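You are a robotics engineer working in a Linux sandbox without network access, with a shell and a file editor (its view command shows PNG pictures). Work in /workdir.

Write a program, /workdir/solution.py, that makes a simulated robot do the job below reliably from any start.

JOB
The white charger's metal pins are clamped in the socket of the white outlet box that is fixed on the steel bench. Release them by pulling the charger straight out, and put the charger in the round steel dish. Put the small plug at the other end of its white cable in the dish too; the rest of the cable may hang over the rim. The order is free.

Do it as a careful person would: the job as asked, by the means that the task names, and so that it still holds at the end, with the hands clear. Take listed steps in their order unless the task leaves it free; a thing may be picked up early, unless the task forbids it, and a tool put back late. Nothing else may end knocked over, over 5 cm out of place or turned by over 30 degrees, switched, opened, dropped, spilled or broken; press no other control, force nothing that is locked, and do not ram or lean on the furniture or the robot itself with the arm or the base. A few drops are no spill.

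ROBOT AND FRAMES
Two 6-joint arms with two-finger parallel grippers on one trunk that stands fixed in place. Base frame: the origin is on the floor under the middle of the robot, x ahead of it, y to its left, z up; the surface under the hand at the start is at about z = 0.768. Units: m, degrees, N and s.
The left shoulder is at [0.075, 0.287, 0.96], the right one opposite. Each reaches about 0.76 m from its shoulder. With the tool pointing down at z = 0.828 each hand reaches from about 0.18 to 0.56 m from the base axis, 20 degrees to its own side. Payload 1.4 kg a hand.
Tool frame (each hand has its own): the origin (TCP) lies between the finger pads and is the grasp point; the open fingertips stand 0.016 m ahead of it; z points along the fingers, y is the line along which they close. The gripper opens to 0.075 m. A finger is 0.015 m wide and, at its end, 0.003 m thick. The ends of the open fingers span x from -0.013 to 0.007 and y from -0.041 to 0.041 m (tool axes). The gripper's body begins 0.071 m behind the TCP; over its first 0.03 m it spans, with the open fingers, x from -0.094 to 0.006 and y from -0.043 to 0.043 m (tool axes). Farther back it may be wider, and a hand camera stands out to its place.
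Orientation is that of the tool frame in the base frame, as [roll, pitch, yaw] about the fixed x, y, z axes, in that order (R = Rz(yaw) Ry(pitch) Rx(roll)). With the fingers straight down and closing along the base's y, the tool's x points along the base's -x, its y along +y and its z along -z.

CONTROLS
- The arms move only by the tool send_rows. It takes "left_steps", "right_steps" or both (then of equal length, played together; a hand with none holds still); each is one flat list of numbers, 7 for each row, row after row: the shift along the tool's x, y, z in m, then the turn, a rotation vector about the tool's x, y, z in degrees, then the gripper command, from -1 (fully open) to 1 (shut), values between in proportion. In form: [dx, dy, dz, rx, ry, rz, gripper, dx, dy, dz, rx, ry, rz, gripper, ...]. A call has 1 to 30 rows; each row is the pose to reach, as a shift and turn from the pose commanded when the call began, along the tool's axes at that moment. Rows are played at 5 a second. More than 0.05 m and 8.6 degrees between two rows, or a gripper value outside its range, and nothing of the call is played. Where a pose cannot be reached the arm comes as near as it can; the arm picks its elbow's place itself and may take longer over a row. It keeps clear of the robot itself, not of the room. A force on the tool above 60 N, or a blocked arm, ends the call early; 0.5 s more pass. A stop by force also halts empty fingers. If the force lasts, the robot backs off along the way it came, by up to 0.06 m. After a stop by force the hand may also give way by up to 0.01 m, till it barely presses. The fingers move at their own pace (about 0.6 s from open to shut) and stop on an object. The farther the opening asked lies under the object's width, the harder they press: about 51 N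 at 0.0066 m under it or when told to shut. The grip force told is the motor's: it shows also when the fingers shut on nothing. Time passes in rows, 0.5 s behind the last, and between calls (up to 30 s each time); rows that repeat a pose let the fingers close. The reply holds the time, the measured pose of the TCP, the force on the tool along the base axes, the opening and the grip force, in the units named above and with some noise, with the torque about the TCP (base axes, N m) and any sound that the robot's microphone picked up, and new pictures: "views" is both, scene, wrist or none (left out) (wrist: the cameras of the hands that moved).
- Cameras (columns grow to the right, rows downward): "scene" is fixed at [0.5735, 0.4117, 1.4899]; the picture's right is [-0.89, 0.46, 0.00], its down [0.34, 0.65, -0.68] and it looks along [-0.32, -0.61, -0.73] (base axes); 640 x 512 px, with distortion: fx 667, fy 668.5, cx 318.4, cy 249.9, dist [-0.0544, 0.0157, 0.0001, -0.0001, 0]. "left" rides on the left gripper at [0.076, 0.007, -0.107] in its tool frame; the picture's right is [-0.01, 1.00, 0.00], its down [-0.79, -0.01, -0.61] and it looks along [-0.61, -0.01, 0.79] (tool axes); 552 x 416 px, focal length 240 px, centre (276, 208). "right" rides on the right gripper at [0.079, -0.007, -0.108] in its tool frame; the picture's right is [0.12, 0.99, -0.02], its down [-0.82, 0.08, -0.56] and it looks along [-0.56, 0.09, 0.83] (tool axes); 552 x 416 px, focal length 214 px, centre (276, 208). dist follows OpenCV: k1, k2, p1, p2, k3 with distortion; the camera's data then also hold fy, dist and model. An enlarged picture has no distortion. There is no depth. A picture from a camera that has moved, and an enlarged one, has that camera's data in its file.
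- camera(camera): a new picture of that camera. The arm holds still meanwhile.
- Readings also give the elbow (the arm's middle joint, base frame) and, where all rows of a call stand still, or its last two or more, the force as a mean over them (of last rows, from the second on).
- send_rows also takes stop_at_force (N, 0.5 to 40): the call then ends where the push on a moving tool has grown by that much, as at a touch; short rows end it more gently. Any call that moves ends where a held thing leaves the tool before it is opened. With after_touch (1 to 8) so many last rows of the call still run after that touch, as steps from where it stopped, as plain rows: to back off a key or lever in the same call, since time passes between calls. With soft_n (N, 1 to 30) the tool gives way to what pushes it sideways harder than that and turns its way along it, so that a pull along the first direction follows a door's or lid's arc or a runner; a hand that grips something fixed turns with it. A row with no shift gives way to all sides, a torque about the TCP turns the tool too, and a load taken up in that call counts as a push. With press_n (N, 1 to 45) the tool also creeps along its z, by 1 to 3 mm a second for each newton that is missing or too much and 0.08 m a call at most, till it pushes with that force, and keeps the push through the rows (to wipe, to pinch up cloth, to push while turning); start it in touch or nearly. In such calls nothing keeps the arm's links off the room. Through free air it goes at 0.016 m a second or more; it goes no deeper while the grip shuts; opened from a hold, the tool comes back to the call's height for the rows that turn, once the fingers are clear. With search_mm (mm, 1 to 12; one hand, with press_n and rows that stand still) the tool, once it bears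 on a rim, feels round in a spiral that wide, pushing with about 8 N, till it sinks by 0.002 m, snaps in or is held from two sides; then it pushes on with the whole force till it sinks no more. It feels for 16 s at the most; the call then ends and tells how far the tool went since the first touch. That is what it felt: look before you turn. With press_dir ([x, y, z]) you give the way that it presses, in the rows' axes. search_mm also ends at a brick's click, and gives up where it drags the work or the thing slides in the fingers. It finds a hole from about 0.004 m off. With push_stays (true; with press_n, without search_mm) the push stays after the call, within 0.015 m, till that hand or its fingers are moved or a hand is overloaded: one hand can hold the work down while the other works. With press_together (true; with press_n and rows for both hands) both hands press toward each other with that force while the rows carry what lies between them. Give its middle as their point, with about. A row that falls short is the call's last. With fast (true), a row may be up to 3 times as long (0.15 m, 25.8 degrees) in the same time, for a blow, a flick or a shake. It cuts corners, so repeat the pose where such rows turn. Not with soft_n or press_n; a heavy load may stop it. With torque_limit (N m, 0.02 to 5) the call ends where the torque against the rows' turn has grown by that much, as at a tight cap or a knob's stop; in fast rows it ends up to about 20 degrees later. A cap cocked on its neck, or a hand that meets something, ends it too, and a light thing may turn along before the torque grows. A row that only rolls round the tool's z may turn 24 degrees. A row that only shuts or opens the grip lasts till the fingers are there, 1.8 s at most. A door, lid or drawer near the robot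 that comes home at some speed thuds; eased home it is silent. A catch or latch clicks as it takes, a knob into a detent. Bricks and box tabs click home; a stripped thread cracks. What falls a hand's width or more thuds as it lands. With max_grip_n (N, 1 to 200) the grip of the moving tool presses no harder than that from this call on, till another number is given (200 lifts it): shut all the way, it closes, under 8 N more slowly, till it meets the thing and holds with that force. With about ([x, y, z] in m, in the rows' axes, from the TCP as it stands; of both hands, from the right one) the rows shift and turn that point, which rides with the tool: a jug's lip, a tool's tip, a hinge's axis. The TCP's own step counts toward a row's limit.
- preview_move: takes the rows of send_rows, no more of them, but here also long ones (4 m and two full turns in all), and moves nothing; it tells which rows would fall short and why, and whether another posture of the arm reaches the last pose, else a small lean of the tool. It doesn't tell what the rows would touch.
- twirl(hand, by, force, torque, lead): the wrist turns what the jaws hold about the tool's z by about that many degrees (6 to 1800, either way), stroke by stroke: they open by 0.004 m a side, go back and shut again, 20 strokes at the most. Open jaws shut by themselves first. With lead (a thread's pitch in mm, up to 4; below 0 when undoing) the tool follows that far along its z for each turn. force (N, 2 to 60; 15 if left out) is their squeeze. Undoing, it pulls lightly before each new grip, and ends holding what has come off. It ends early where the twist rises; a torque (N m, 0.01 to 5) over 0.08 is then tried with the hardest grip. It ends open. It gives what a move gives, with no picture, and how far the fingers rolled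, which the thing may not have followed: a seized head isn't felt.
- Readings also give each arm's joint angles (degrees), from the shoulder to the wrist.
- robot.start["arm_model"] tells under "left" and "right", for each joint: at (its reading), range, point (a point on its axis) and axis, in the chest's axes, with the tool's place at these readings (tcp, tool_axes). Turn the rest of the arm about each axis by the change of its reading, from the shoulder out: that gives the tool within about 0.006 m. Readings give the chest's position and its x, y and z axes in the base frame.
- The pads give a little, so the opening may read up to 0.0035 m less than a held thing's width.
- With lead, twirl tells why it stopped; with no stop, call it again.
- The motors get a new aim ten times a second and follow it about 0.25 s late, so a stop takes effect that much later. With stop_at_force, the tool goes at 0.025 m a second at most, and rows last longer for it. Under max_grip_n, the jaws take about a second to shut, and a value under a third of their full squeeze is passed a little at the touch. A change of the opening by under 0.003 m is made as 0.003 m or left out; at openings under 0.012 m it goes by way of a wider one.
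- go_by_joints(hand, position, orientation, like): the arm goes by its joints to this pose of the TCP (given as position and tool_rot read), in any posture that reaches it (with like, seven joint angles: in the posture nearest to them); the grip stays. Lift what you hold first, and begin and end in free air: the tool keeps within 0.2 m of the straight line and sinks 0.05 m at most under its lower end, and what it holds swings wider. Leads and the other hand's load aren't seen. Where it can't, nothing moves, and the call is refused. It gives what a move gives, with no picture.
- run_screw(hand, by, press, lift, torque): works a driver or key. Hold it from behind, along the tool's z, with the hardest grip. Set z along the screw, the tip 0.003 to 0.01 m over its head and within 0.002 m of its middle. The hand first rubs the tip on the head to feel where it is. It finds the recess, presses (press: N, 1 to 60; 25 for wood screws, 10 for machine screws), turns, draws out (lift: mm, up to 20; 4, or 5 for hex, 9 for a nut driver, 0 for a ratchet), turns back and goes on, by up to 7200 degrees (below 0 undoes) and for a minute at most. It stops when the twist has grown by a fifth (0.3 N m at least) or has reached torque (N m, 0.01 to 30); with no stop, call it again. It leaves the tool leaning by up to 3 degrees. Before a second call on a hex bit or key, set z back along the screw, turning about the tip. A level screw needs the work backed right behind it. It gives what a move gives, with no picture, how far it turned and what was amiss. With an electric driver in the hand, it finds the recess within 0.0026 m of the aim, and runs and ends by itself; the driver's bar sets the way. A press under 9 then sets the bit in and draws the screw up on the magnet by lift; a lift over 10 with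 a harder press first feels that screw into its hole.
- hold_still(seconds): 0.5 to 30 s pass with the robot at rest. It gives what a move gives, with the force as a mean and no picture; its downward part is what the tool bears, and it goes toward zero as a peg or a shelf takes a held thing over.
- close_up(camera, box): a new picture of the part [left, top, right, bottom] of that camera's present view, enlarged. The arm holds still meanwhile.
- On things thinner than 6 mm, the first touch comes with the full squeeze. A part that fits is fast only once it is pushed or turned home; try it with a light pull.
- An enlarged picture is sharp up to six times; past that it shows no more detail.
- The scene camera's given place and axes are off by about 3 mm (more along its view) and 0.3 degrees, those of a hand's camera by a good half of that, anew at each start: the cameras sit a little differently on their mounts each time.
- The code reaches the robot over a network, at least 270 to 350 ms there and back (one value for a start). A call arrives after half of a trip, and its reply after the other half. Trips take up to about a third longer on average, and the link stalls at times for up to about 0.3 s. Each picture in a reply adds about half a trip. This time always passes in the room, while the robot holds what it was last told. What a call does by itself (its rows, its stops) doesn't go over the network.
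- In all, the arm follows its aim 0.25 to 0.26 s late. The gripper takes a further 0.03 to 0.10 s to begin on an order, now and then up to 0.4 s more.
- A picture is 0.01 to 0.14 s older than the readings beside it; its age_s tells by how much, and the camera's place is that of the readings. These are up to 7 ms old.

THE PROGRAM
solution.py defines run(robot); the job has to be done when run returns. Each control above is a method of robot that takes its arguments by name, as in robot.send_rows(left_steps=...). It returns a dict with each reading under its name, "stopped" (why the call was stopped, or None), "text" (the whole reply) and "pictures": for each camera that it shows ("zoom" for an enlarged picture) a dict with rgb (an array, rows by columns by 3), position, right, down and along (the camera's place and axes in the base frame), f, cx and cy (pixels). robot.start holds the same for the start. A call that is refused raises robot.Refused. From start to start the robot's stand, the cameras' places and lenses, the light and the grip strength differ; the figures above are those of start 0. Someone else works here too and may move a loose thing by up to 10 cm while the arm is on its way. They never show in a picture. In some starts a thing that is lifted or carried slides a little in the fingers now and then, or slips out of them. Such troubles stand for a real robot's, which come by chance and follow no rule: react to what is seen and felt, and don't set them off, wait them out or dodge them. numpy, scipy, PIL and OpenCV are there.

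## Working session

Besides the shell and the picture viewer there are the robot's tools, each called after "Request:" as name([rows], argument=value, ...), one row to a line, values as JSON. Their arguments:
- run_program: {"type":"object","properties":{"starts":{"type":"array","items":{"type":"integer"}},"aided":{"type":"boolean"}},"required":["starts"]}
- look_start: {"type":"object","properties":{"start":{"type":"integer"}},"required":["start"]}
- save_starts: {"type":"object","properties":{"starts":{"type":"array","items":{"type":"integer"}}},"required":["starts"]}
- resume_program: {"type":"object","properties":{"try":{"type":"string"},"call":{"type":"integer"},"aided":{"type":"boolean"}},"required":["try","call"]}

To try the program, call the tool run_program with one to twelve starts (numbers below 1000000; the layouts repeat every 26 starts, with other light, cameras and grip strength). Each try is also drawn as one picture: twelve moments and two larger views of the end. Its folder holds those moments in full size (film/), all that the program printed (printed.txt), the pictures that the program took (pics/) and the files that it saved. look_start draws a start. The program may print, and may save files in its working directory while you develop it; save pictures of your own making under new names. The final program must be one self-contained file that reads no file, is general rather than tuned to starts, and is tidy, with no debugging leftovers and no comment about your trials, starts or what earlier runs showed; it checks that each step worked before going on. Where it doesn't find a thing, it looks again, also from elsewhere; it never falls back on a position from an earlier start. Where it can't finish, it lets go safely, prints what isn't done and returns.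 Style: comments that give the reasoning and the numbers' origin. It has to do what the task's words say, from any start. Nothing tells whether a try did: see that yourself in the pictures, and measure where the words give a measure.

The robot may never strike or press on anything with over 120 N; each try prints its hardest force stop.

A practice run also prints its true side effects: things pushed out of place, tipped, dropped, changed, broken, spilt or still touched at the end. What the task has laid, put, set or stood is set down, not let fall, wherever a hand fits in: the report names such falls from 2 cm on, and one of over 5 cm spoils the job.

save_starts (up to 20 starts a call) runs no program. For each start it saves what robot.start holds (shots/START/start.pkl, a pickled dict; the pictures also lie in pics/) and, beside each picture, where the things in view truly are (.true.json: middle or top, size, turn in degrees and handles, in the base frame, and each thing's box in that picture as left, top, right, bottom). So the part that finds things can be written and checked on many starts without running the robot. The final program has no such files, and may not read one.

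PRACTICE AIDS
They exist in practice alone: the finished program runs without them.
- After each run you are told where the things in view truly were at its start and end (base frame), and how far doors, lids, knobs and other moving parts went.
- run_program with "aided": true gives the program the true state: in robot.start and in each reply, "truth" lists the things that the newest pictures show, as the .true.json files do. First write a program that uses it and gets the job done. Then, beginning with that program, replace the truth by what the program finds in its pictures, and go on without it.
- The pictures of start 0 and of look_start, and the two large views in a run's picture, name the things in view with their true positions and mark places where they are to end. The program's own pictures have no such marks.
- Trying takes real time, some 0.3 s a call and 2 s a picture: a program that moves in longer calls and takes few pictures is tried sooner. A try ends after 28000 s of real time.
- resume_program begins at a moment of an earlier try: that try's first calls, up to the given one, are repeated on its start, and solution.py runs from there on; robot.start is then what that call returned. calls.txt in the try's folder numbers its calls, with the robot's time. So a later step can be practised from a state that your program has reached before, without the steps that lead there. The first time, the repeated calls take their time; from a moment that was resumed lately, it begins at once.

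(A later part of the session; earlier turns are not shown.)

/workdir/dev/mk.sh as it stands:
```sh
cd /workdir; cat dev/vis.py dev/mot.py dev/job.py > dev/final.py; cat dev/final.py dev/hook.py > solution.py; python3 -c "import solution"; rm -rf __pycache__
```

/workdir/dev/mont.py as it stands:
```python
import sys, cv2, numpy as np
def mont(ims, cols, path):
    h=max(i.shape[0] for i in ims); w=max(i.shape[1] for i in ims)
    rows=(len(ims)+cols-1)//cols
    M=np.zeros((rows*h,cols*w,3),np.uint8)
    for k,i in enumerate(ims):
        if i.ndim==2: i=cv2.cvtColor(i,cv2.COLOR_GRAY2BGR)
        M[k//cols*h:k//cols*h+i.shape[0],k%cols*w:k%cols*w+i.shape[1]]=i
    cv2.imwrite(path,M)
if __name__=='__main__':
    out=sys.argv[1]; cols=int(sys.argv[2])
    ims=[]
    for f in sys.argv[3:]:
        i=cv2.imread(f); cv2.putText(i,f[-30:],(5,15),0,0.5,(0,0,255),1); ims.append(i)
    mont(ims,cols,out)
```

```bash
cd /workdir && sed -n 800,1200p dev/final.py
```

```text
        hand.rise(self.bench + SAFE)
        hand.opening = FULL_OPENING
        hand.go(np.r_[place[:2], max(place[2], self.bench + SAFE)], axes, 0.04)

    def find(self, kind, hint):
        """Searches the whole bench: by the scene camera, again with the arms elsewhere, then by each hand's."""
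        best = None
        for rank, hand in [(0, None), (1, None)] + [(0, hand) for hand in self.hands]:
            if not kind.is_plain(best):
                self.park(hint, rank)
                if hand:
                    self.calibrate(hand)
                    ahead = turn(Z, np.clip(bearing(hint - hand.arm.base), -45, 45)) @ [MIDDLE[0], 0, 0]
                    self.hover(hand, np.r_[hand.arm.base[:2], self.bench + 0.05] + ahead)
                best = better(best, self.search(kind, hint, 0.3 if hand else 0.6, hand))
        if not best:
            raise Trouble(f'the {kind.name} is nowhere to be seen')
        self.park(best.place)
        return best

    def sight_outlet(self, hand):
        """Corrects the hand's idea of its own pose by a look at the outlet box, which is fixed."""
        middle = np.array([-0.01, 0, 0.06])
        view = self.close_up(self.outlet.to_base(middle), 1500, hand)
        spread = np.array([0.008] * 3 + [3.5] * 3 + [0]) * (0.4 if hand.calibrated else 1)
        seen = fit(view, self.outlet, spread, 0.002, hand.pose()[0], tries=30000, keep=30)
        seen = fit(view, seen, [0.002] * 3 + [2] * 3 + [0], 0.001, seen.to_base(middle), tries=4000, keep=6)
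        if seen.score > OUTLET.sure:
            hand.learn(seen, self.outlet, middle)

    def calibrate(self, hand):
        """Before its first work, a hand looks at the outlet box, from up to three sides."""
        for swing in (0, 50, -50):
            if self.outlet and not hand.calibrated:
                self.hover(hand, self.outlet.to_base([0, 0, 0.06]), swing)
                self.sight_outlet(hand)

    def look_at_outlet(self):
        """The first look fixes the box, and with it the bench's height. Later ones tell whether the charger is
        still in it, by how well its edges show against then; in doubt, what the hand has felt stands."""
        outlet = self.outlet or self.find(OUTLET, MIDDLE)
        self.park(outlet.place)
        view = self.close_up(outlet.to_base(0.05 * Z), 3000)
        for slack in (0.002, 0.001):
            outlet = fit(view, replace(outlet, shape=FULL_OUTLET), OUTLET.spread, slack)
        points, tangents, _ = outlet.edges(view)
        showing = view.response(points, tangents, 2)[0][outlet.to_own(points)[:, 0] > 0.002].mean()
        if self.outlet is None:
            if outlet.score < OUTLET.sure:
                raise Trouble('a closer look does not bear out the outlet box')
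            self.outlet, self.bench, self.first_showing = outlet, outlet.place[2], showing
        elif self.attempts[CHARGER] and not 0.35 < showing / self.first_showing < 0.7:
            self.outlet.shape = FULL_OUTLET if showing > self.first_showing / 2 else EMPTY_OUTLET
        if self.outlet.shape is FULL_OUTLET:
            self.last_seen[CHARGER] = Thing(CHARGER_SHAPE, self.outlet.to_base(SEAT), self.outlet.axes)

    def is_done(self, kind):
        """Whether the thing is seen in the dish: by the scene camera, or else by a hand's from three sides."""
        before, floor = self.last_seen.get(kind), self.ground(self.dish.place)
        if not (before and self.in_dish(before.place)):
            return False
        found = self.search(kind, floor, 0.06)
        hand = min(self.hands, key=lambda h: flat(floor - h.arm.base))
        for swing in (0, 90, -90):
            if not (found and self.lies_in_dish(found)):
                self.calibrate(hand)
                self.hover(hand, floor, swing)
                found = self.search(kind, floor, 0.09, hand) or found
        self.park(floor)
        found = found or self.search(kind, floor, 0.3)
        if found:
            self.last_seen[kind] = found
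            return self.lies_in_dish(found)
        if kind is PLUG:  # on the open bench it would show; in the dish, the charger or the cable may cover it
            print('The plug cannot be made out in the dish, but it was let go there and shows nowhere else.')
        return kind is PLUG

    def survey(self):
        """Finds out what is left to do."""
        self.look_at_outlet()
        self.dish = self.find(DISH, np.r_[(self.dish or self.outlet).place[:2], self.bench])
        self.undone = [kind for kind in (PLUG, CHARGER) if not self.is_done(kind)]

    # ---- planning. Each term of a cost is 1 at a deviation that does no harm yet, and grows with its square.

    def clearance(self, hand, opening, places, frames, others=()):
        """The least room that hand and load leave to the box, the dish's wall and other things, for each pose."""
        points = places[:, None] + np.concatenate(hand.body(opening)) @ frames.transpose(0, 2, 1)
        return np.min([thing.distance(points).min(1) for thing in (self.outlet, self.dish, *others)], axis=0)

    def choose(self, hand, kind, opening, places, frames, costs):
        """The cheapest of some poses, with want of reach and of room added to their costs.
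        A pose at the very end of the reach costs 30, and one that touches something 16."""
        costs = costs + shortfall(hand.spare(places, frames), 0.022, 0.004)
        good = np.argsort(costs)[:1000]
        room = self.clearance(hand, opening, places[good], frames[good], [self.last_seen[CHARGER]] * (kind is PLUG))
        costs = costs[good] + shortfall(room, 0.016, 0.004)
        return costs.min(), places[good[costs.argmin()]], frames[good[costs.argmin()]]

    def plan_grasp(self, hand, kind):
        """Across the body, either way round. Far out, the hand has to lean, grip askew, or roll.

        The fingers square a body that lies askew. But a roll lifts one fingertip, by 12 degrees nearly over
        the plug, and the more so the wider the fingers stand when they meet it: askew and roll go ill together.
        """
        thing = self.last_seen[kind]
        flip, askew, lean, roll = grid([0, 180], range(-30, 31, 10), range(-15, 46, 5), range(-12, 13, 3)).T
        frames = upright(bearing(thing.axes[:, 0]) + flip + askew, lean, roll)
        places = hand.resting(frames, TIPS - thing.shape.half[2] * Z, self.ground(thing.place))
        over_dish = self.dish.place + 0.03 * Z
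        lean_there = tilt(hand.eased(over_dish, upright(bearing(over_dish - hand.arm.base)), over_dish)[1][:, 2])
        costs = (askew / 12) ** 2 + (roll * (1 + abs(askew) / 40) / 5) ** 2
        costs += excess(lean_there, 40, 3)  # this hand also has to reach the dish
        costs += ((lean - lean_there) / 20) ** 2  # gripped with the lean that the dish asks for, it arrives level
        return self.choose(hand, kind, 2 * thing.shape.half[1] + PLAY, places, frames, costs)

    def plan_set_down(self, hand, kind):
        """In the dish, level, with the cable leading out toward where the rest of it lies.

        The stiff cable lifts an end that lies near the rim which it crosses, so the plug goes beyond the
        middle. Both go somewhat to one side, to leave room for the other.
        """
        offsets = ([0.022], [-0.022, 0.022]) if kind is PLUG else ([-0.006, 0.004, 0.012], [-0.016, 0, 0.016])
        heading, lean, roll, beyond, aside = grid(range(0, 360, 10), range(-15, 46, 5), range(-20, 21, 5), *offsets).T
        frames = upright(heading, lean, roll)
        axes = frames @ hand.load.axes
        cable = unit(axes[:, :, 0] * [1, 1, 0])
        targets = self.ground(self.dish.place) - beyond[:, None] * cable + aside[:, None] * np.cross(Z, cable)
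        rest = self.last_seen[kind].to_base([0.15, 0, 0]) - self.dish.place
        costs = (np.minimum(tilt(axes[:, :, 1]), tilt(axes[:, :, 2])) / (14 if kind is PLUG else 7)) ** 2
        costs += (wrap(bearing(cable) - bearing(rest)) / 45) ** 2
        other = self.last_seen.get(CHARGER if kind is PLUG else PLUG)
        if other:
            points = (other.to_base(other.shape.body[1::6]) - targets[:, None]) * [1, 1, 0] @ axes
            costs += shortfall(hand.load.shape.distance(points).min(1), 0.014, 0.009)
        places = hand.resting(frames, hand.load.place, targets)
        return self.choose(hand, kind, hand.width + RELEASE, places, frames, costs)

    # ---- handling

    def look_again(self, kind, thing, hand):
        """A loose thing as the hand sees it, or where someone has moved it, up to 0.1 m off. None for no news."""
        hint = thing.place if kind is DISH else self.ground(thing.place)
        found = self.search(kind, hint, 0.02, hand)
        if found:
            return found
        found = self.search(kind, hint, 0.12) or self.search(kind, hint, 0.12, hand)
        return found if found and flat(found.place - thing.place) > MOVED else None

    def shut_on(self, hand, thing):
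        """Grips, checks by the opening that the body is between the fingers, and notes how it is held."""
        before, half = hand.joints, thing.shape.half
        held = thing.within(*hand.pose())
        hand.grip(0)
        if not 2 * half[2] * 0.7 < hand.width < 2 * half[1] + 0.003:  # the pads give, so it reads a little small
            raise Trouble(f'the fingers shut to {hand.width:.4f} m, so not on the body')
        # The fingers have centred and squared it, or, where it is fixed, it has done so with them.
        across = held.axes[:, 1 + abs(held.axes[1, 1:]).argmax()]
        squaring = cv2.Rodrigues(np.cross(across * np.sign(across[1]), Y))[0]
        hand.load = replace(held, place=held.place * [1, 0, 1], axes=squaring @ held.axes)
        hand.play([hand.aim + hand.joints - before])

    def pick_up(self, kind):
        """Takes a loose plug or charger, with the fingertips resting beside it. The hand looks twice on its way."""
        hand = min(self.hands, key=lambda h: self.plan_grasp(h, kind)[0])
        self.calibrate(hand)
        thing, axes = self.last_seen[kind], self.plan_grasp(hand, kind)[2]
        swing = bearing(-axes[:, 0]) - bearing(thing.place - hand.arm.base)
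        self.hover(hand, thing.place, (swing, 50, -50)[(self.attempts[kind] - 1) % 3])  # a new angle for each attempt
        self.confirm(kind, hand, must_see=True)
        thing, (cost, place, axes) = self.last_seen[kind], self.plan_grasp(hand, kind)
        if cost > 45:  # both at the end of the reach and touching
            raise Trouble('no hand can get at it')
        above = np.r_[place[:2], self.bench + SAFE - 0.02]
        hand.opening = 2 * thing.shape.half[1] + PLAY
        hand.go(*hand.eased(above, axes, above))
        hand.go(place + 0.045 * Z, axes, 0.02)
        place = place + self.confirm(kind, hand, must_see=False)
        hand.go(place + 0.02 * Z, axes, 0.01, within=0.003)
        thing, high = self.last_seen[kind], hand.touch_down(place[2])
        self.shut_on(hand, replace(thing, place=thing.place + high * Z))
        return hand

    def confirm(self, kind, hand, must_see):
        """Looks again and returns the small correction to the thing's place. A large one spoils the plan."""
        before, dish = self.last_seen[kind], self.dish
        if dish.distance(before.place) < 0.05:  # the rim may hide it, but then shows the same error of the hand
            self.dish = self.search(DISH, dish.place, 0.02, hand) or dish
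        found = self.look_again(kind, before, hand)
        if must_see and not found and not (self.dish is not dish and kind.is_plain(before)):
            raise Trouble("the hand's camera does not see it")
        self.last_seen[kind] = found or replace(before, place=before.place + (self.dish.place - dish.place) * [1, 1, 0])
        shift = self.last_seen[kind].place - before.place
        if flat(shift) > 2 * MOVED:
            raise Trouble('it is no longer where it was')
        return shift

    def unplug(self):
        """Grips the charger by its sides, the fingers' wings turned away from the box, and pulls it out."""
        out = self.outlet.axes[:, 0]
        place = self.outlet.to_base([0.03, 0, 0.058])  # the fingertips end 3 mm above the charger's underside
        leans, opening = np.arange(0, 17, 2), 2 * CHARGER_SHAPE.half[1] + PLAY
        places, frames, plans = np.tile(place, (len(leans), 1)), upright(bearing(out), leans), {}
        for hand in self.hands:  # better the hand that also reaches the dish with ease
            costs = ((leans - 4) / 8) ** 2 + excess(flat(self.dish.place - hand.arm.base), 0.45, 0.1)
            plans[hand] = self.choose(hand, CHARGER, opening, places, frames, costs)
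        hand = min(plans, key=lambda h: plans[h][0])
        axes = plans[hand][2]
        self.calibrate(hand)
        self.hover(hand, place, bearing(out) - bearing(place - hand.arm.base))
        hand.opening = opening
        for ahead, above in ((0.02, 0.07), (0.01, 0.035)):
            near = place + ahead * out + above * Z
            hand.go(*hand.eased(near, axes, near), 0.02, within=0.004)
            self.sight_outlet(hand)
        if not hand.calibrated:
            raise Trouble("the hand's camera does not make out the outlet box")
        hand.go(place + 0.004 * out, axes, 0.01)
        hand.go(place, axes, within=0.0015)
        self.shut_on(hand, self.last_seen[CHARGER])
        self.pull(hand, out)
        self.outlet.shape = EMPTY_OUTLET
        clear = place + 0.06 * out + 0.01 * Z
        hand.go(*hand.eased(clear, axes, clear), 0.015)
        if (hand.pose()[0] - place) @ out < 0.035:  # so far the fingers might merely have slid
            self.outlet.shape = FULL_OUTLET
            raise Trouble('it is still held back')
        return hand

    def pull(self, hand, out):
        """Tugs along the pins, each time a little harder.

        Just aiming the soft arm farther out would bend its wrist and cock the pins in their slots. So each
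        joint's aim leads by just the torque that a pure force along the pins asks of it. Such a lead is long,
        and the hand would fly all of it when the pins let go; so it is taken back at once after each peak,
        down to a lead of 0.04 m, which keeps the 0.017 m pins from springing back at the socket.
        The peaks go up to the told 20 N with ample friction on top, and stay under the robot's stop at 60 N.
        """
        start, rest = hand.pose()[0], hand.aim
        levers = np.degrees(out @ hand.arm.jacobian(hand.joints + hand.bias[:6], hand.load.place)[:3])
        lead = np.degrees(levers / STIFFNESS)  # degrees a newton
        gentle = 0.04 / (levers ** 2 / STIFFNESS).sum()
        hand.play([rest + lead * force for force in np.linspace(0, gentle, 5)])
        for peak in np.arange(gentle + 3, 54, 3):
            if (hand.pose()[0] - start) @ out > 0.027:  # the pins' length, and 10 mm for the give of pads and arm
                return
            forces = [*np.arange(peak - 8, gentle, -8)[::-1], *np.arange(peak, gentle, -12), gentle, gentle]
            hand.play([rest + lead * force for force in forces], fast=True)
        raise Trouble('it does not come out')

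    def carry(self, hand, place, axes):
        """Takes the load over a place, just above the dish's rim, so that it cannot fall far. If the box is in
        the way, it goes round the front or, failing that, over the top."""
        start, shares = hand.pose()[0], np.linspace(0, 1, 21)[:, None]
        track = (start + shares * (place - start)) * [1, 1, 0] + self.bench * Z
        bulge = (1 - abs(2 * shares - 1)) * self.outlet.axes[:, 0]
        frames = np.array([hand.pose(q)[1] for q in hand.aim + shares * (hand.joints_for(place, axes) - hand.aim)])
        low = Bowl.HEIGHT * self.dish.size + 0.018  # the arm may sag by a centimetre
        for height, detour in ((low, 0), (low, 0.03), (low, 0.06), (0.12, 0)):
            places = hand.resting(frames, 0 * Z, track + height * Z + detour * bulge)
            if self.clearance(hand, hand.width, places, frames).min() > 0.012:
                break
        places[:, 2] = places[:, 2].max()
        hand.rise(places[0, 2], 0.012)
        for k in (10, 20) if detour else (20,):
            hand.go(*hand.eased(places[k], frames[k], places[k]), 0.015)

    def set_down(self, hand, kind, place, axes):
        hand.go(place + 0.02 * Z, axes, 0.01, within=0.005)
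        hand.touch_down(place[2])
        self.release(hand, kind)

    def release(self, hand, kind):
        if hand.load:
            self.last_seen[kind], hand.load = hand.load.carried(*hand.pose()), None
        hand.grip(hand.width + RELEASE)
        hand.rise(self.bench + SAFE, 0.012)

    def deliver(self, hand, kind, limit):
        """Sets the load in the dish, after a look that the dish is still there, if that costs under the limit."""
        for _ in range(4):
            cost, place, axes = self.plan_set_down(hand, kind)
            if cost > limit:  # out of this hand's reach: it goes on the bench, for the other one
                return self.put_aside(hand, kind)
            self.carry(hand, place, axes)
            before, self.dish = self.dish, self.look_again(DISH, self.dish, hand) or self.dish
            shift = (self.dish.place - before.place) * [1, 1, 0]
            if flat(shift) < MOVED:
                return self.set_down(hand, kind, place + shift, axes)
        raise Trouble('the dish does not stay put')

    def put_aside(self, hand, kind):
        """Sets the load on the bench at the nearest spot that is clear of box and dish."""
        place, axes = hand.pose()
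        shifts = grid(*[np.arange(-0.16, 0.161, 0.02)] * 2, [0])
        frames = np.tile(axes, (len(shifts), 1, 1))
        places = hand.resting(frames, 0 * Z, shifts + [*place[:2], self.bench])
        costs = (flat(shifts) / 0.05) ** 2 + 100 * self.in_dish(places)
        _, place, axes = self.choose(hand, kind, hand.width + PLAY, places, frames, costs)
        self.carry(hand, place, axes)
        self.set_down(hand, kind, place, axes)

    def let_go(self, kind):
        """After trouble: a loose load is set down; a pull on anything else is eased before the fingers open."""
        for hand in self.hands:
            fixed = kind is CHARGER and self.outlet.shape is FULL_OUTLET
            for _ in range(3):
                with suppress(Trouble):
                    if hand.load and hand.width > 0.002 and not fixed:
                        self.put_aside(hand, kind)
            with suppress(Trouble):
                if hand.opening == 0:
                    hand.play([hand.joints])
                    self.release(hand, kind)

    def attempt(self, kind):
        """The socket dictates the grip on the charger, so an awkward set-down is better left to a second grip.
        What is picked off the bench is already held in the best way there is."""
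        if kind is CHARGER and self.outlet.shape is FULL_OUTLET:
            self.deliver(self.unplug(), kind, limit=14)
            return
        before = self.last_seen.get(kind)
        hint = before.place if before else (self.outlet.to_base(0.2 * X) + self.dish.place) / 2  # where the cable leads
        thing = self.last_seen[kind] = self.find(kind, self.ground(hint))
        if not self.lies_in_dish(thing):
            self.deliver(self.pick_up(kind), kind, limit=35)

    def do(self):
        """Goes on till a survey finds nothing left to do, or the attempts are used up."""
        while True:
            self.survey()
            kinds = [kind for kind in self.undone if self.attempts[kind] < ATTEMPTS]
            if not kinds:
                return
            kind = min(kinds, key=lambda k: self.attempts[k] // 3)  # one that keeps failing lets the other go first
            self.attempts[kind] += 1
            try:
                self.attempt(kind)
            except Trouble as trouble:
                print(f'With the {kind.name}: {trouble}.')
                self.let_go(kind)


def run(robot):
    job = Job(robot)
    for _ in range(3):
        try:
            job.do()
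            break
        except Trouble as trouble:
            print(f'While looking round: {trouble}.')
    with suppress(Trouble):
        job.park(job.dish.place if job.dish else MIDDLE)
    for kind in job.undone:
        print(f'Not done: the {kind.name} was not seen to lie in the dish.')
```

```bash
cd /workdir && cat dev/fault.py && sh dev/mk.sh && cat dev/fault.py >> solution.py && python3 -B -c "import ast;ast.parse(open('solution.py').read())"
```

```text
_done=set(); _rng=None
def _once(k):
    global _rng
    if _rng is None: _rng=np.random.default_rng(int(_R.start['pictures']['scene']['rgb'].sum()))
    if k in _done: return False
    _done.add(k); return True
_carry=Job.carry
def _c(s,hand,place,axes):
    name='plug' if hand.load.shape is PLUG_SHAPE else 'charger'
    if s.in_dish(place) and _once('drop'+name):
        share=_rng.uniform(0.1,0.85); p0=hand.pose()[0]
        a=hand.pose(hand.aim+share*(hand.joints_for(place,axes)-hand.aim))[1]
        _carry(s,hand,p0+share*(place-p0),a)
        hand.grip(hand.width+0.02); hand.grip(0)
        print(f'FAULT drop {name} at r {flat(hand.pose()[0]-s.dish.place):.3f} width {hand.width}')
        raise Trouble('held thing left')
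    _carry(s,hand,place,axes)
Job.carry=_c
_pick=Job.pick_up
def _p(s,kind):
    if _once('move'):
        t=s.last_seen[kind]; t.place=t.place+turn(Z,_rng.uniform(0,360))@[_rng.uniform(0.03,0.1),0,0]
    return _pick(s,kind)
Job.pick_up=_p
_deliver=Job.deliver
def _d(s,hand,kind,limit):
    if 'dropplug' in _done and _once('dish'):
        s.dish.place=s.dish.place+turn(Z,_rng.uniform(0,360))@[_rng.uniform(0.03,0.08),0,0]
    return _deliver(s,hand,kind,limit)
Job.deliver=_d
```

Request:
run_program(starts=[104,110,114,117,121,122], aided=true)

```text
start 104: the program ran to its end; ended at 582 s after 282 calls; force stops 0; side effects: parts dish was pushed out of place; picture: runs/027_start104/film.png
truly, at the start (base frame, m): white charger middle [0.353, 0.009, 0.82], turned 133.0 degrees; steel parts dish middle [0.476, -0.157, 0.788], turned 133.0 degrees; charging plug middle [0.511, 0.012, 0.771], turned -126.0 degrees; white charging lead middle [0.462, 0.132, 0.774]; small dust brush middle [0.638, -0.027, 0.772], turned -44.0 degrees
truly, at the end (base frame, m): white charger middle [0.434, -0.238, 0.8], turned -7.0 degrees; steel parts dish middle [0.452, -0.225, 0.788], turned 100.0 degrees; charging plug middle [0.481, -0.243, 0.786], turned -171.0 degrees; spray button middle [0.567, -0.508, 0.892], slid to -0.0 (shut 0.0, open 0.005); screen cleaner bottle middle [0.567, -0.508, 0.823], turned 117.0 degrees
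truly, parts that move: spray button slides from 0 (shut) to 5 (open) mm: -0 at the start, -0 to -0 on the way, -0 at the end
13 With the plug: it is no longer where it was.
40 FAULT drop plug at r 0.074 width 0.0
40 With the plug: held thing left.
142 FAULT drop charger at r 0.097 width 0.0
142 With the charger: held thing left.
cpu 206
282 END charger r 22 dz 12 tilt 90; ng plug r 34 dz -2 tilt 90;

start 110: the program ran to its end; ended at 391 s after 193 calls; force stops 0; side effects: none; picture: runs/027_start110/film.png
truly, at the start (base frame, m): white charger middle [0.451, 0.439, 0.828], turned 128.0 degrees; steel parts dish middle [0.559, 0.263, 0.798], turned 128.0 degrees; charging plug middle [0.623, 0.434, 0.779], turned -179.0 degrees; spray button middle [0.563, -0.169, 0.9], slid to -0.0 (shut 0.0, open 0.005); screen cleaner bottle middle [0.563, -0.169, 0.831], turned 139.0 degrees; white charging lead middle [0.597, 0.53, 0.782]
truly, at the end (base frame, m): white charger middle [0.562, 0.255, 0.809], turned -168.0 degrees; steel parts dish middle [0.545, 0.255, 0.798], turned 113.0 degrees; charging plug middle [0.547, 0.203, 0.797], turned 97.0 degrees; white charging lead middle [0.572, 0.351, 0.797]; screen cleaner bottle middle [0.563, -0.169, 0.831], turned 139.0 degrees
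truly, parts that move: spray button slides from 0 (shut) to 5 (open) mm: -0 at the start, -0 to -0 on the way, -0 at the end
30 With the plug: it is no longer where it was.
58 FAULT drop plug at r 0.089 width 0.0
58 With the plug: held thing left.
134 FAULT drop charger at r 0.116 width 0.0
134 With the charger: held thing left.
cpu 117
193 END charger r 17 dz 11 tilt 81; ng plug r 52 dz -1 tilt 80;

start 114: the program ran to its end; ended at 480 s after 181 calls; force stops 0; side effects: none; picture: runs/027_start114/film.png
truly, at the start (base frame, m): white charger middle [0.476, 0.419, 0.822], turned 97.0 degrees; steel parts dish middle [0.476, 0.212, 0.793], turned 97.0 degrees; charging plug middle [0.541, 0.292, 0.774], turned -113.0 degrees; spray button middle [0.238, -0.173, 0.894], slid to -0.0 (shut 0.0, open 0.005); screen cleaner bottle middle [0.238, -0.173, 0.825], turned 48.0 degrees; magnifying glass middle [0.591, -0.109, 0.78], turned -153.0 degrees; microfibre cloth middle [0.65, -0.482, 0.773], its own corners [[0.833, -0.631, 0.774], [0.799, -0.309, 0.775], [0.477, -0.338, 0.773], [0.512, -0.659, 0.776]], 100% lying open; blue phone back cover middle [0.716, -0.175, 0.774], turned 136.0 degrees; broken orange pick middle [0.653, -0.001, 0.771], turned 63.0 degrees; new phone battery middle [0.736, -0.052, 0.772], turned 105.0 degrees
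truly, at the end (base frame, m): white charger middle [0.467, 0.242, 0.803], turned 141.0 degrees; steel parts dish middle [0.476, 0.212, 0.793], turned 96.0 degrees; charging plug middle [0.52, 0.248, 0.801], turned -121.0 degrees; spray button middle [0.238, -0.173, 0.894], slid to -0.0 (shut 0.0, open 0.005); screen cleaner bottle middle [0.238, -0.173, 0.825], turned 48.0 degrees
truly, parts that move: spray button slides from 0 (shut) to 5 (open) mm: -0 at the start, -0 to -0 on the way, -0 at the end
24 With the plug: it is no longer where it was.
52 FAULT drop plug at r 0.062 width 0.0
52 With the plug: held thing left.
102 The plug cannot be made out in the dish, but it was let go there and shows nowhere else.
128 FAULT drop charger at r 0.091 width 0.0
128 With the charger: held thing left.
179 The plug cannot be made out in the dish, but it was let go there and shows nowhere else.
cpu 253
181 END charger r 31 dz 10 tilt 73; ng plug r 57 dz 8 tilt 56;

start 117: the program ran to its end; ended at 506 s after 251 calls; force stops 0; side effects: none; picture: runs/027_start117/film.png
truly, at the start (base frame, m): white charger middle [0.549, 0.3, 0.828], turned 92.0 degrees; steel parts dish middle [0.531, 0.094, 0.797], turned 92.0 degrees; charging plug middle [0.647, 0.162, 0.779], turned 175.0 degrees; spray button middle [0.272, -0.233, 0.899], slid to -0.0 (shut 0.0, open 0.005); screen cleaner bottle middle [0.272, -0.233, 0.831], turned 85.0 degrees; magnifying glass middle [0.596, -0.188, 0.785], turned -127.0 degrees
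truly, at the end (base frame, m): white charger middle [0.548, 0.086, 0.808], turned 142.0 degrees; steel parts dish middle [0.524, 0.081, 0.797], turned 105.0 degrees; charging plug middle [0.492, 0.072, 0.801], turned 145.0 degrees; spray button middle [0.272, -0.233, 0.899], slid to -0.0 (shut 0.0, open 0.005); screen cleaner bottle middle [0.272, -0.233, 0.831], turned 85.0 degrees
truly, parts that move: spray button slides from 0 (shut) to 5 (open) mm: -0 at the start, -0 to -0 on the way, -0 at the end
31 With the plug: it is no longer where it was.
59 With the plug: the fingers shut to 0.0000 m, so not on the body.
95 FAULT drop plug at r 0.075 width 0.0
95 With the plug: held thing left.
129 FAULT drop charger at r 0.194 width 0.0
129 With the charger: held thing left.
197 With the plug: the fingers shut to 0.0042 m, so not on the body.
cpu 139
251 END charger r 25 dz 11 tilt 75; ng plug r 33 dz 4 tilt 59;

start 121: the program ran to its end; ended at 550 s after 258 calls; force stops 0; side effects: none; picture: runs/027_start121/film.png
truly, at the start (base frame, m): white charger middle [0.373, -0.049, 0.82], turned 129.0 degrees; steel parts dish middle [0.482, -0.224, 0.789], turned 129.0 degrees; charging plug middle [0.498, -0.121, 0.771], turned -172.0 degrees; white charging lead middle [0.517, 0.022, 0.774]; small dust brush middle [0.63, -0.096, 0.772], turned -89.0 degrees
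truly, at the end (base frame, m): white charger middle [0.481, -0.232, 0.795], turned -171.0 degrees; steel parts dish middle [0.482, -0.224, 0.789], turned 129.0 degrees; charging plug middle [0.445, -0.249, 0.787], turned 177.0 degrees; spray button middle [0.599, -0.615, 0.892], slid to -0.0 (shut 0.0, open 0.005)
truly, parts that move: spray button slides from 0 (shut) to 5 (open) mm: -0 at the start, -0 to -0 on the way, -0 at the end
13 With the plug: it is no longer where it was.
45 FAULT drop plug at r 0.058 width 0.0105
45 With the plug: held thing left.
132 FAULT drop charger at r 0.167 width 0.0
132 With the charger: held thing left.
cpu 203
258 END charger r 8 dz 6 tilt 89; ng plug r 45 dz -2 tilt 83;

start 122: the program ran to its end; ended at 394 s after 196 calls; force stops 0; side effects: none; picture: runs/027_start122/film.png
truly, at the start (base frame, m): white charger middle [0.412, -0.021, 0.824], turned -130.0 degrees; steel parts dish middle [0.561, 0.122, 0.792], turned -130.0 degrees; charging plug middle [0.438, 0.169, 0.775], turned -29.0 degrees; white charging lead middle [0.313, 0.09, 0.778]; small dust brush middle [0.418, 0.249, 0.776], turned 25.0 degrees; black pry stick middle [0.399, 0.334, 0.775], turned -131.0 degrees; blue opening pick middle [0.515, 0.339, 0.772], turned -57.0 degrees; yellow sim card middle [0.497, 0.428, 0.772], turned 166.0 degrees; green phone middle [0.333, 0.522, 0.779], turned 138.0 degrees
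truly, at the end (base frame, m): white charger middle [0.564, 0.122, 0.799], turned -102.0 degrees; steel parts dish middle [0.563, 0.121, 0.792], turned -130.0 degrees; charging plug middle [0.579, 0.161, 0.79], turned -69.0 degrees; green phone middle [0.333, 0.522, 0.779], turned 138.0 degrees; table mat middle [0.264, 0.62, 0.773], turned -130.0 degrees; black pry stick middle [0.399, 0.334, 0.775], turned -131.0 degrees; precision screwdriver middle [0.1, 0.603, 0.778], turned 2.0 degrees; rear frame middle [0.168, 0.655, 0.78], turned -133.0 degrees; yellow sim card middle [0.497, 0.428, 0.772], turned 166.0 degrees; small dust brush middle [0.418, 0.249, 0.776], turned 25.0 degrees; white sim card middle [0.496, 0.527, 0.772], turned -69.0 degrees; blue opening pick middle [0.515, 0.339, 0.772], turned -57.0 degrees; new phone battery middle [0.565, 0.478, 0.773], turned -173.0 degrees; white charging lead middle [0.411, 0.143, 0.788]; broken orange pick middle [0.59, 0.407, 0.772], turned 132.0 degrees
truly, parts that move: spray button slides from 0 (shut) to 5 (open) mm: -0 at the start, -0 to -0 on the way, -0 at the end
12 With the plug: it is no longer where it was.
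37 FAULT drop plug at r 0.103 width 0.0
37 With the plug: held thing left.
148 FAULT drop charger at r 0.165 width 0.0
148 With the charger: held thing left.
cpu 99
196 END charger r 1 dz 7 tilt 86; ng plug r 43 dz -2 tilt 91;
```

View /workdir/runs/027_start104/film.png

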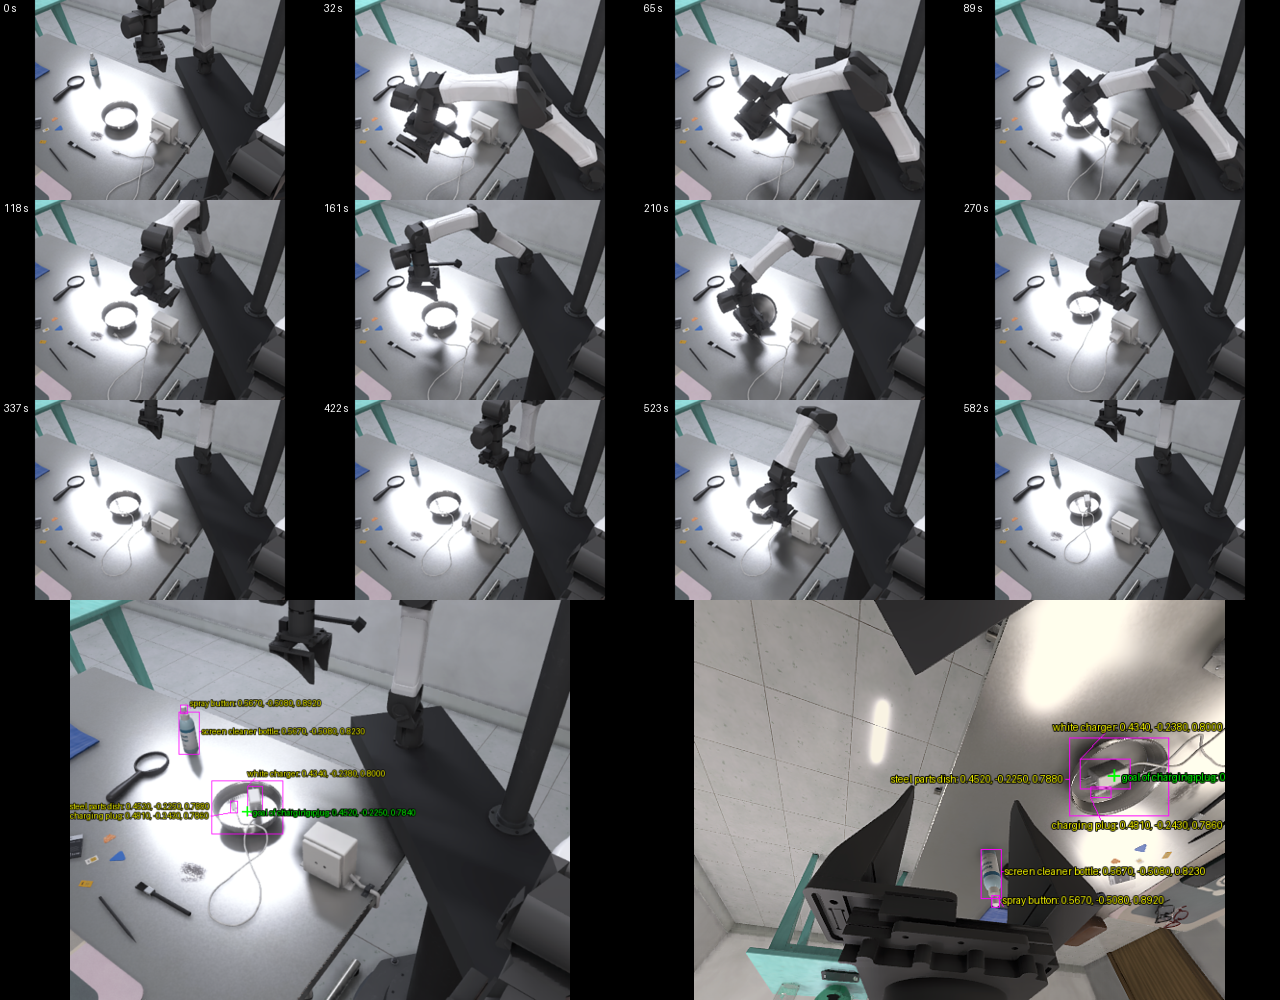

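```bash
cd /workdir && cat dev/hook.py; ls runs/027_start104; ls runs/027_start104/pics | tr '\n' ' '; cat dev/show.py
```

```text
import pickle as _pickle, traceback as _tb, time as _time
np.set_printoptions(precision=1, suppress=True, linewidth=200)
_out=[]; _looks=[]
_print=print
def print(*a, **k):
    _out.append(' '.join(str(round(x,4)) if isinstance(x,float) else str(x) for x in a)+k.get('end','\n'))
    if str(a[0])[:1].isupper(): _print(len(_R.log)-1,*a)
class _Logged:
    def __init__(s, robot):
        s._r = robot; s.start = robot.start; s.Refused = robot.Refused; s.log = [('start', {}, robot.start)]
        s.T = {t['name']: t for t in robot.start.get('truth', [])}
    def __getattr__(s, name):
        def call(**k):
            r = getattr(s._r, name)(**k); s.log.append((name, k, r)); s.T.update({t['name']: t for t in r.get('truth', [])})
            if r.get('stopped'): print('   STOP', len(s.log) - 1, r['stopped'])
            if r.get('heard'): print('   heard', len(s.log) - 1, r['heard'])
            return r
        return call
import json as _json
_NAMES={'plug':('charging plug',-0.005,0),'outlet box':('white charger',-0.0205,0.052),'charger':('white charger',0.003,0),'dish':('steel parts dish',0,0.021)}
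def _err(name,f):
    n,off,dz=_NAMES[name]; t=_R.T.get(n)
    if not t: return '' if not f else f'at {f.place*1000} yaw {bearing(f.axes[:,0]):.0f}'
    if not f: return f"true {t['centre']} {t['yaw']} tilt {t['tilt']}"
    B=turn(Z,t['yaw']-90)
    return f"err {(f.place-(np.array(t['centre'])+B[:,0]*off-dz*Z))*1000} yaw {0 if name=='dish' else wrap(bearing(f.axes[:,0])-t['yaw']+90):.0f} tilt {t['tilt']}"
def _wrap(cls,name,after):
    old=getattr(cls,name)
    def new(s,*a,**k):
        n=len(_R.log); r=old(s,*a,**k); after(s,r,n,*a,**k); return r
    setattr(cls,name,new)
_wrap(Job,'search',lambda s,r,n,kind,hint,radius,hand=None,**k: print(f'{n}-{len(_R.log)-1} search',kind.name,radius,hand.name if hand else 'scene',r and round(float(r.score),2),_err(kind.name,r)))
_wrap(Hand,'learn',lambda s,r,n,seen,known,pt: print(n-1,'sight',s.name,round(float(seen.score),2),s.bias[:6],s.bias[6:]*1000,'miss',(seen.to_base(pt)-known.to_base(pt))*1000,turn_of(seen.axes@known.axes.T),'box',_err('outlet box',known)))
_wrap(Job,'choose',lambda s,r,n,hand,kind,*a: print(n,'choose',hand.name,kind.name,round(float(r[0]),1)))
_wrap(Job,'look_at_outlet',lambda s,r,n: print(n,'outlet',round(float(s.outlet.score),2),'full' if s.outlet.shape is FULL_OUTLET else 'empty'))
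_wrap(Job,'pull',lambda s,r,n,*a: print(n,'pull tugs',len(_R.log)-n-1))
_wrap(Job,'carry',lambda s,r,n,hand,*a: print(n,'carry calls',len(_R.log)-n,'height',round(float(hand.pose()[0][2]-s.bench),3)))
_wrap(Job,'park',lambda s,r,n,*a: len(_R.log)>n and print(n,'park',*[round(h.joints[0]) for h in s.hands]))
_wrap(Job,'shut_on',lambda s,r,n,hand,*a: print(n,'shut',hand.name,hand.width,'hd/roll/lean',Rotation.from_matrix(hand.pose()[1]*[-1,1,-1]).as_euler('ZXY',degrees=True)*[1,1,-1]))
_wrap(Hand,'touch_down',lambda s,r,n,height,*a: print(n,'touch_down',len(_R.log)-n,round(float(s.pose()[0][2]-height)*1000,1),'hd/roll/lean',Rotation.from_matrix(s.pose()[1]*[-1,1,-1]).as_euler('ZXY',degrees=True)*[1,1,-1]))
_sweep=sweep
def sweep(view,variants,low,high,step,keep):
    kind=[k for k in (PLUG,CHARGER,DISH,OUTLET) if variants is k.variants][0]
    _looks.append((len(_R.log)-1,kind.name,view.eye,view.axes,np.packbits(view.clear),low,high,dict(_R.T)))
    return _sweep(view,variants,low,high,step,keep)
_run = run
def run(robot):
    global _R
    _R = _Logged(robot); _out.clear(); _looks.clear(); t=_time.process_time()
    try:
        _run(_R)
    finally:
        _print('cpu',round(_time.process_time()-t))
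        if _R.T:
            _R.camera(camera='scene'); d=np.array(_R.T['steel parts dish']['centre'])
            print('END',*[f"{n[-7:]} r {flat(np.array(_R.T[n]['centre'])-d)*1000:.0f} dz {(_R.T[n]['centre'][2]-d[2])*1000:.0f} tilt {_R.T[n]['tilt']};" for n in ('white charger','charging plug')])
        open('trace.txt','w').write(''.join(_out))
        _pickle.dump(_R.log, open('log.pkl', 'wb')); _pickle.dump(_looks, open('looks.pkl', 'wb'))
calls.txt
film
film.png
log.pkl
looks.pkl
pics
printed.txt
solution.py
trace.txt
000_left.json 000_left.png 000_right.json 000_right.png 000_scene.json 000_scene.png 004_zoom.json 004_zoom.png 005_zoom.json 005_zoom.png 006_zoom.json 006_zoom.png 007_zoom.json 007_zoom.png 010_zoom.json 010_zoom.png 013_zoom.json 013_zoom.png 015_zoom.json 015_zoom.png 016_zoom.json 016_zoom.png 021_zoom.json 021_zoom.png 024_zoom.json 024_zoom.png 025_zoom.json 025_zoom.png 028_zoom.json 028_zoom.png 032_zoom.json 032_zoom.png 060_zoom.json 060_zoom.png 062_zoom.json 062_zoom.png 063_zoom.json 063_zoom.png 067_zoom.json 067_zoom.png 069_zoom.json 069_zoom.png 070_zoom.json 070_zoom.png 072_zoom.json 072_zoom.png 073_zoom.json 073_zoom.png 076_zoom.json 076_zoom.png 077_zoom.json 077_zoom.png 078_zoom.json 078_zoom.png 079_zoom.json 079_zoom.png 081_zoom.json 081_zoom.png 085_zoom.json 085_zoom.png 086_zoom.json 086_zoom.png 090_zoom.json 090_zoom.png 093_zoom.json 093_zoom.png 094_zoom.json 094_zoom.png 097_zoom.json 097_zoom.png 098_zoom.json 098_zoom.png 121_zoom.json 121_zoom.png 122_zoom.json 122_zoom.png 124_zoom.json 124_zoom.png 142_zoom.json 142_zoom.png 144_zoom.json 144_zoom.png 145_zoom.json 145_zoom.png 150_zoom.json 150_zoom.png 153_zoom.json 153_zoom.png 180_zoom.json 180_zoom.png 182_zoom.json 182_zoom.png 183_zoom.json 183_zoom.png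 184_zoom.json 184_zoom.png 186_zoom.json 186_zoom.png 187_zoom.json 187_zoom.png 188_zoom.json 188_zoom.png 189_zoom.json 189_zoom.png 190_zoom.json 190_zoom.png 191_zoom.json 191_zoom.png 192_zoom.json 192_zoom.png 193_zoom.json 193_zoom.png 194_zoom.json 194_zoom.png 196_zoom.json 196_zoom.png 197_zoom.json 197_zoom.png 198_zoom.json 198_zoom.png 199_zoom.json 199_zoom.png 200_zoom.json 200_zoom.png 201_zoom.json 201_zoom.png 202_zoom.json 202_zoom.png 203_zoom.json 203_zoom.png 204_zoom.json 204_zoom.png 205_zoom.json 205_zoom.png 209_zoom.json 209_zoom.png 210_zoom.json 210_zoom.png 211_zoom.json 211_zoom.png 212_zoom.json 212_zoom.png 213_zoom.json 213_zoom.png 214_zoom.json 214_zoom.png 215_zoom.json 215_zoom.png 216_zoom.json 216_zoom.png 217_zoom.json 217_zoom.png 219_zoom.json 219_zoom.png 220_zoom.json 220_zoom.png 221_zoom.json 221_zoom.png 222_zoom.json 222_zoom.png 223_zoom.json 223_zoom.png 224_zoom.json 224_zoom.png 225_zoom.json 225_zoom.png 226_zoom.json 226_zoom.png 227_zoom.json 227_zoom.png 228_zoom.json 228_zoom.png 229_zoom.json 229_zoom.png 234_zoom.json 234_zoom.png 235_zoom.json 235_zoom.png 236_zoom.json 236_zoom.png 237_zoom.json 237_zoom.png 238_zoom.json 238_zoom.png 239_zoom.json 239_zoom.png 240_zoom.json 240_zoom.png 241_zoom.json 241_zoom.png 242_zoom.json 242_zoom.png 243_zoom.json 243_zoom.png 245_zoom.json 245_zoom.png 246_zoom.json 246_zoom.png 247_zoom.json 247_zoom.png 251_zoom.json 251_zoom.png 252_zoom.json 252_zoom.png 253_zoom.json 253_zoom.png 254_zoom.json 254_zoom.png 255_zoom.json 255_zoom.png 256_zoom.json 256_zoom.png 258_zoom.json 258_zoom.png 259_zoom.json 259_zoom.png 260_zoom.json 260_zoom.png 261_zoom.json 261_zoom.png 262_zoom.json 262_zoom.png 263_zoom.json 263_zoom.png 264_zoom.json 264_zoom.png 265_zoom.json 265_zoom.png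 266_zoom.json 266_zoom.png 267_zoom.json 267_zoom.png 268_zoom.json 268_zoom.png 273_zoom.json 273_zoom.png 276_zoom.json 276_zoom.png 277_zoom.json 277_zoom.png 278_zoom.json 278_zoom.png 279_zoom.json 279_zoom.png 280_zoom.json 280_zoom.png 281_zoom.json 281_zoom.png 282_zoom.json 282_zoom.png 297_zoom.json 297_zoom.png 313_zoom.json 313_zoom.png 315_zoom.json 315_zoom.png 316_zoom.json 316_zoom.png 317_zoom.json 317_zoom.png 319_zoom.json 319_zoom.png 320_zoom.json 320_zoom.png 324_scene.json 324_scene.png import sys; sys.path.insert(0,'dev')
import pickle,cv2,glob,numpy as np
from mont import mont
ims=[]; cache={}
for a in sys.argv[2:]:
    run,n=a.split(':'); run=glob.glob('runs/'+run.replace('s','_start'))[0]
    if run not in cache: cache={run:pickle.load(open(run+'/log.pkl','rb'))}
    for k in n.split(','):
        im=list(cache[run][int(k)][2]['pictures'].values())[0]['rgb'][...,::-1].copy(); im=cv2.resize(im,(520,416),interpolation=cv2.INTER_AREA) if im.shape[0]>416 else im
        cv2.putText(im,run[5:]+':'+k,(5,15),0,0.5,(0,0,255),1); ims.append(im)
mont(ims,int(sys.argv[1]),'dev/m0.png')
```

```bash
cd /workdir && cut -c1-190 runs/027_start104/trace.txt | sed -n 1,140p; ls runs/027_start104/film
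```

```text
1 park 70 -35
3-3 search outlet box 0.6 scene 0.51 err [-1.6 -2.2 -3.2] yaw 0 tilt 90
1 outlet 0.44 full
5-6 search dish 0.6 scene 0.65 err [-2.4 -2.8 -2.9] yaw 0 tilt 0
7 park 35 -35
8-8 search plug 0.6 scene 0.47 err [-5.4 -2.  -3.9] yaw 1 tilt 90
9 choose left plug 0.0
9 choose right plug 12.5
10 sight left 0.56 [-0.9 -0.1  0.6 -1.9 -0.2  5.8] [-4.8 -3.2 -0.8] miss [ 8.  18.1  2.8] [ 1.5  0.6 -5. ] box err [-2.2 -2.8 -4.1] yaw 0 tilt 90
11 choose left plug 0.0
12-12 search plug 0.02 left None true [0.511, 0.012, 0.771] -126.0 tilt 90
13-13 search plug 0.12 scene 0.46 err [-4.7 -2.5 -3.9] yaw 1 tilt 90
With the plug: it is no longer where it was.
14 park 70 -35
14 outlet 0.44 full
17 park 36 -35
18-18 search dish 0.6 scene 0.64 err [-2.6 -2.8 -2.9] yaw 0 tilt 0
19-19 search plug 0.6 scene 0.46 err [-5.4 -1.9 -3.9] yaw 1 tilt 90
20 choose left plug 0.0
20 choose right plug 0.6
20 choose left plug 0.0
21-21 search plug 0.02 left 0.53 err [-10.3  -7.   -3.9] yaw -1 tilt 90
22 choose left plug 0.0
24-24 search plug 0.02 left 0.46 err [ -8.7 -10.3  -3.9] yaw -1 tilt 90
27 touch_down 8 -0.3 hd/roll/lean [-36.8  -0.1  35. ]
35 shut left 0.0106 hd/roll/lean [-36.8  -0.2  35.6]
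37 choose left plug 0.2
37 carry calls 2 height 0.08
FAULT drop plug at r 0.074 width 0.0
With the plug: held thing left.
44 park 70 -35
44 outlet 0.44 full
47 park 36 -35
48-48 search dish 0.6 scene 0.64 err [-2.6 -2.8 -2.9] yaw 0 tilt 0
49-49 search plug 0.06 scene None true [0.506, -0.071, 0.771] -147.0 tilt 89
51 sight right 0.54 [-0.5  0.8 -0.2  0.8  0.   0.5] [ 2.2 -0.7  0.4] miss [-0.3  8.3  4.1] [ 1.1 -1.2 -0. ] box err [-2.2 -2.8 -4.1] yaw 0 tilt 90
53-56 search plug 0.09 right None true [0.506, -0.071, 0.771] -147.0 tilt 89
58-62 search plug 0.09 right None true [0.506, -0.071, 0.771] -147.0 tilt 89
65-66 search plug 0.09 right 0.4 err [-1.7  2.1 -3.9] yaw 4 tilt 89
67 park 36 -35
69-69 search plug 0.6 scene 0.37 err [-4.1 -1.7 -3.9] yaw 1 tilt 89
70 choose left plug 18.4
70 choose right plug 17.7
70 choose right plug 17.7
71-71 search dish 0.02 right 0.44 err [-4.4  1.2 -2.5] yaw 0 tilt 0
72-72 search plug 0.02 right 0.47 err [-5.8  2.2 -3.9] yaw -0 tilt 89
73 choose right plug 17.0
75-75 search dish 0.02 right 0.6 err [-1.2  2.3 -2.5] yaw 0 tilt 0
76-76 search plug 0.02 right 0.46 err [-3.3  3.4 -3.9] yaw 1 tilt 89
82 touch_down 10 -1.8 hd/roll/lean [-67.2  -0.6   0.3]
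92 shut right 0.0106 hd/roll/lean [-67.2  -0.6   0.3]
94 choose right plug 1.6
94 carry calls 2 height 0.075
96-96 search dish 0.02 right None true [0.453, -0.224, 0.788] 101.0 tilt 0
97-97 search dish 0.12 scene 0.36 err [-2.8 -2.7 -2.4] yaw 0 tilt 0
98 choose right plug 1.5
98 carry calls 1 height 0.075
99-99 search dish 0.02 right 0.56 err [-0.4 -1.6 -2.2] yaw 0 tilt 0
102 touch_down 8 -1.4 hd/roll/lean [-79.6   5.6  14.9]
112 park 70 -35
112 outlet 0.44 full
116 park 36 -35
117-117 search dish 0.6 scene 0.62 err [-2.4 -3.6 -2.8] yaw 0 tilt 0
118-118 search plug 0.06 scene 0.45 err [-3.3 -3.6 -6.4] yaw 1 tilt 89
119 choose left charger 5.8
119 choose right charger 1.6
122 sight right 0.55 [-0.3  0.9 -0.3  0.7 -1.1  1. ] [ 0.3 -0.5 -0.2] miss [-1.5  1.4  0.8] [ 1.2  1.8 -1. ] box err [-2.2 -2.8 -4.1] yaw 0 tilt 90
125 sight right 0.55 [-0.1  0.8 -0.   0.6 -1.6  1. ] [-0.9  0.4 -0.2] miss [ 1.2 -0.4  0.4] [ 0.7  0.8 -0.1] box err [-2.2 -2.8 -4.1] yaw 0 tilt 90
129 shut right 0.0372 hd/roll/lean [43.3 -0.3  4.1]
   heard 136 pop
131 pull tugs 5
138 choose right charger 0.7
138 carry calls 3 height 0.075
FAULT drop charger at r 0.097 width 0.0
With the charger: held thing left.
146 park 70 -35
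146 outlet 0.44 empty
150 park 36 -35
151-151 search dish 0.6 scene 0.65 err [-2.4 -2.7 -2.8] yaw 0 tilt 0
152-152 search plug 0.06 scene 0.45 err [-3.3 -4.7 -7.4] yaw 1 tilt 88
153-172 search charger 0.6 scene 0.26 err [-3.9 -2.9 -4.1] yaw 36 tilt 90
173 park -38 40
175-194 search charger 0.6 scene 0.25 err [-4.  -2.9 -4.1] yaw 36 tilt 90
195 park 36 -35
198-210 search charger 0.3 left None true [0.372, -0.112, 0.787] 114.0 tilt 90
211 park 36 -35
214-230 search charger 0.3 right 0.29 err [-4.8 -5.3 -4.1] yaw -142 tilt 90
231 park 36 -35
233 choose left charger 12.0
233 choose right charger 4.1
233 choose right charger 4.1
234-234 search charger 0.02 right 0.43 err [-2.3 -6.9 -4.1] yaw 36 tilt 90
235 choose right charger 2.1
237-237 search charger 0.02 right None true [0.372, -0.112, 0.787] 114.0 tilt 90
238-238 search charger 0.12 scene None true [0.372, -0.112, 0.787] 114.0 tilt 90
239-243 search charger 0.12 right 0.27 err [-4.6 -4.3 -4.1] yaw 35 tilt 90
246 touch_down 7 1.3 hd/roll/lean [50.4  0.   4.6]
253 shut right 0.0251 hd/roll/lean [50.  -1.5  5. ]
255 choose right charger 0.0
255 carry calls 2 height 0.071
257-257 search dish 0.02 right 0.51 err [ -4.  -10.8  -2.4] yaw 0 tilt 0
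259 touch_down 8 1.5 hd/roll/lean [89.8 -0.6  4.4]
269 park 70 -35
269 outlet 0.44 empty
273 park 36 -35
274-274 search dish 0.6 scene 0.54 err [-3.4 -2.8 -2.9] yaw 0 tilt 0
275-275 search plug 0.06 scene 0.48 err [-2.7 -3.8 -6.4] yaw 3 tilt 90
276-276 search charger 0.06 scene None true [0.434, -0.238, 0.8] -7.0 tilt 90
278-279 search charger 0.09 right 0.29 err [-4.6 -1.7 -4.6] yaw -172 tilt 90
280 park 36 -35
END charger r 22 dz 12 tilt 90; ng plug r 34 dz -2 tilt 90;
00_0s.png
01_32s.png
02_65s.png
03_89s.png
04_118s.png
05_161s.png
06_210s.png
07_270s.png
08_337s.png
09_422s.png
10_523s.png
11_582s.png
```

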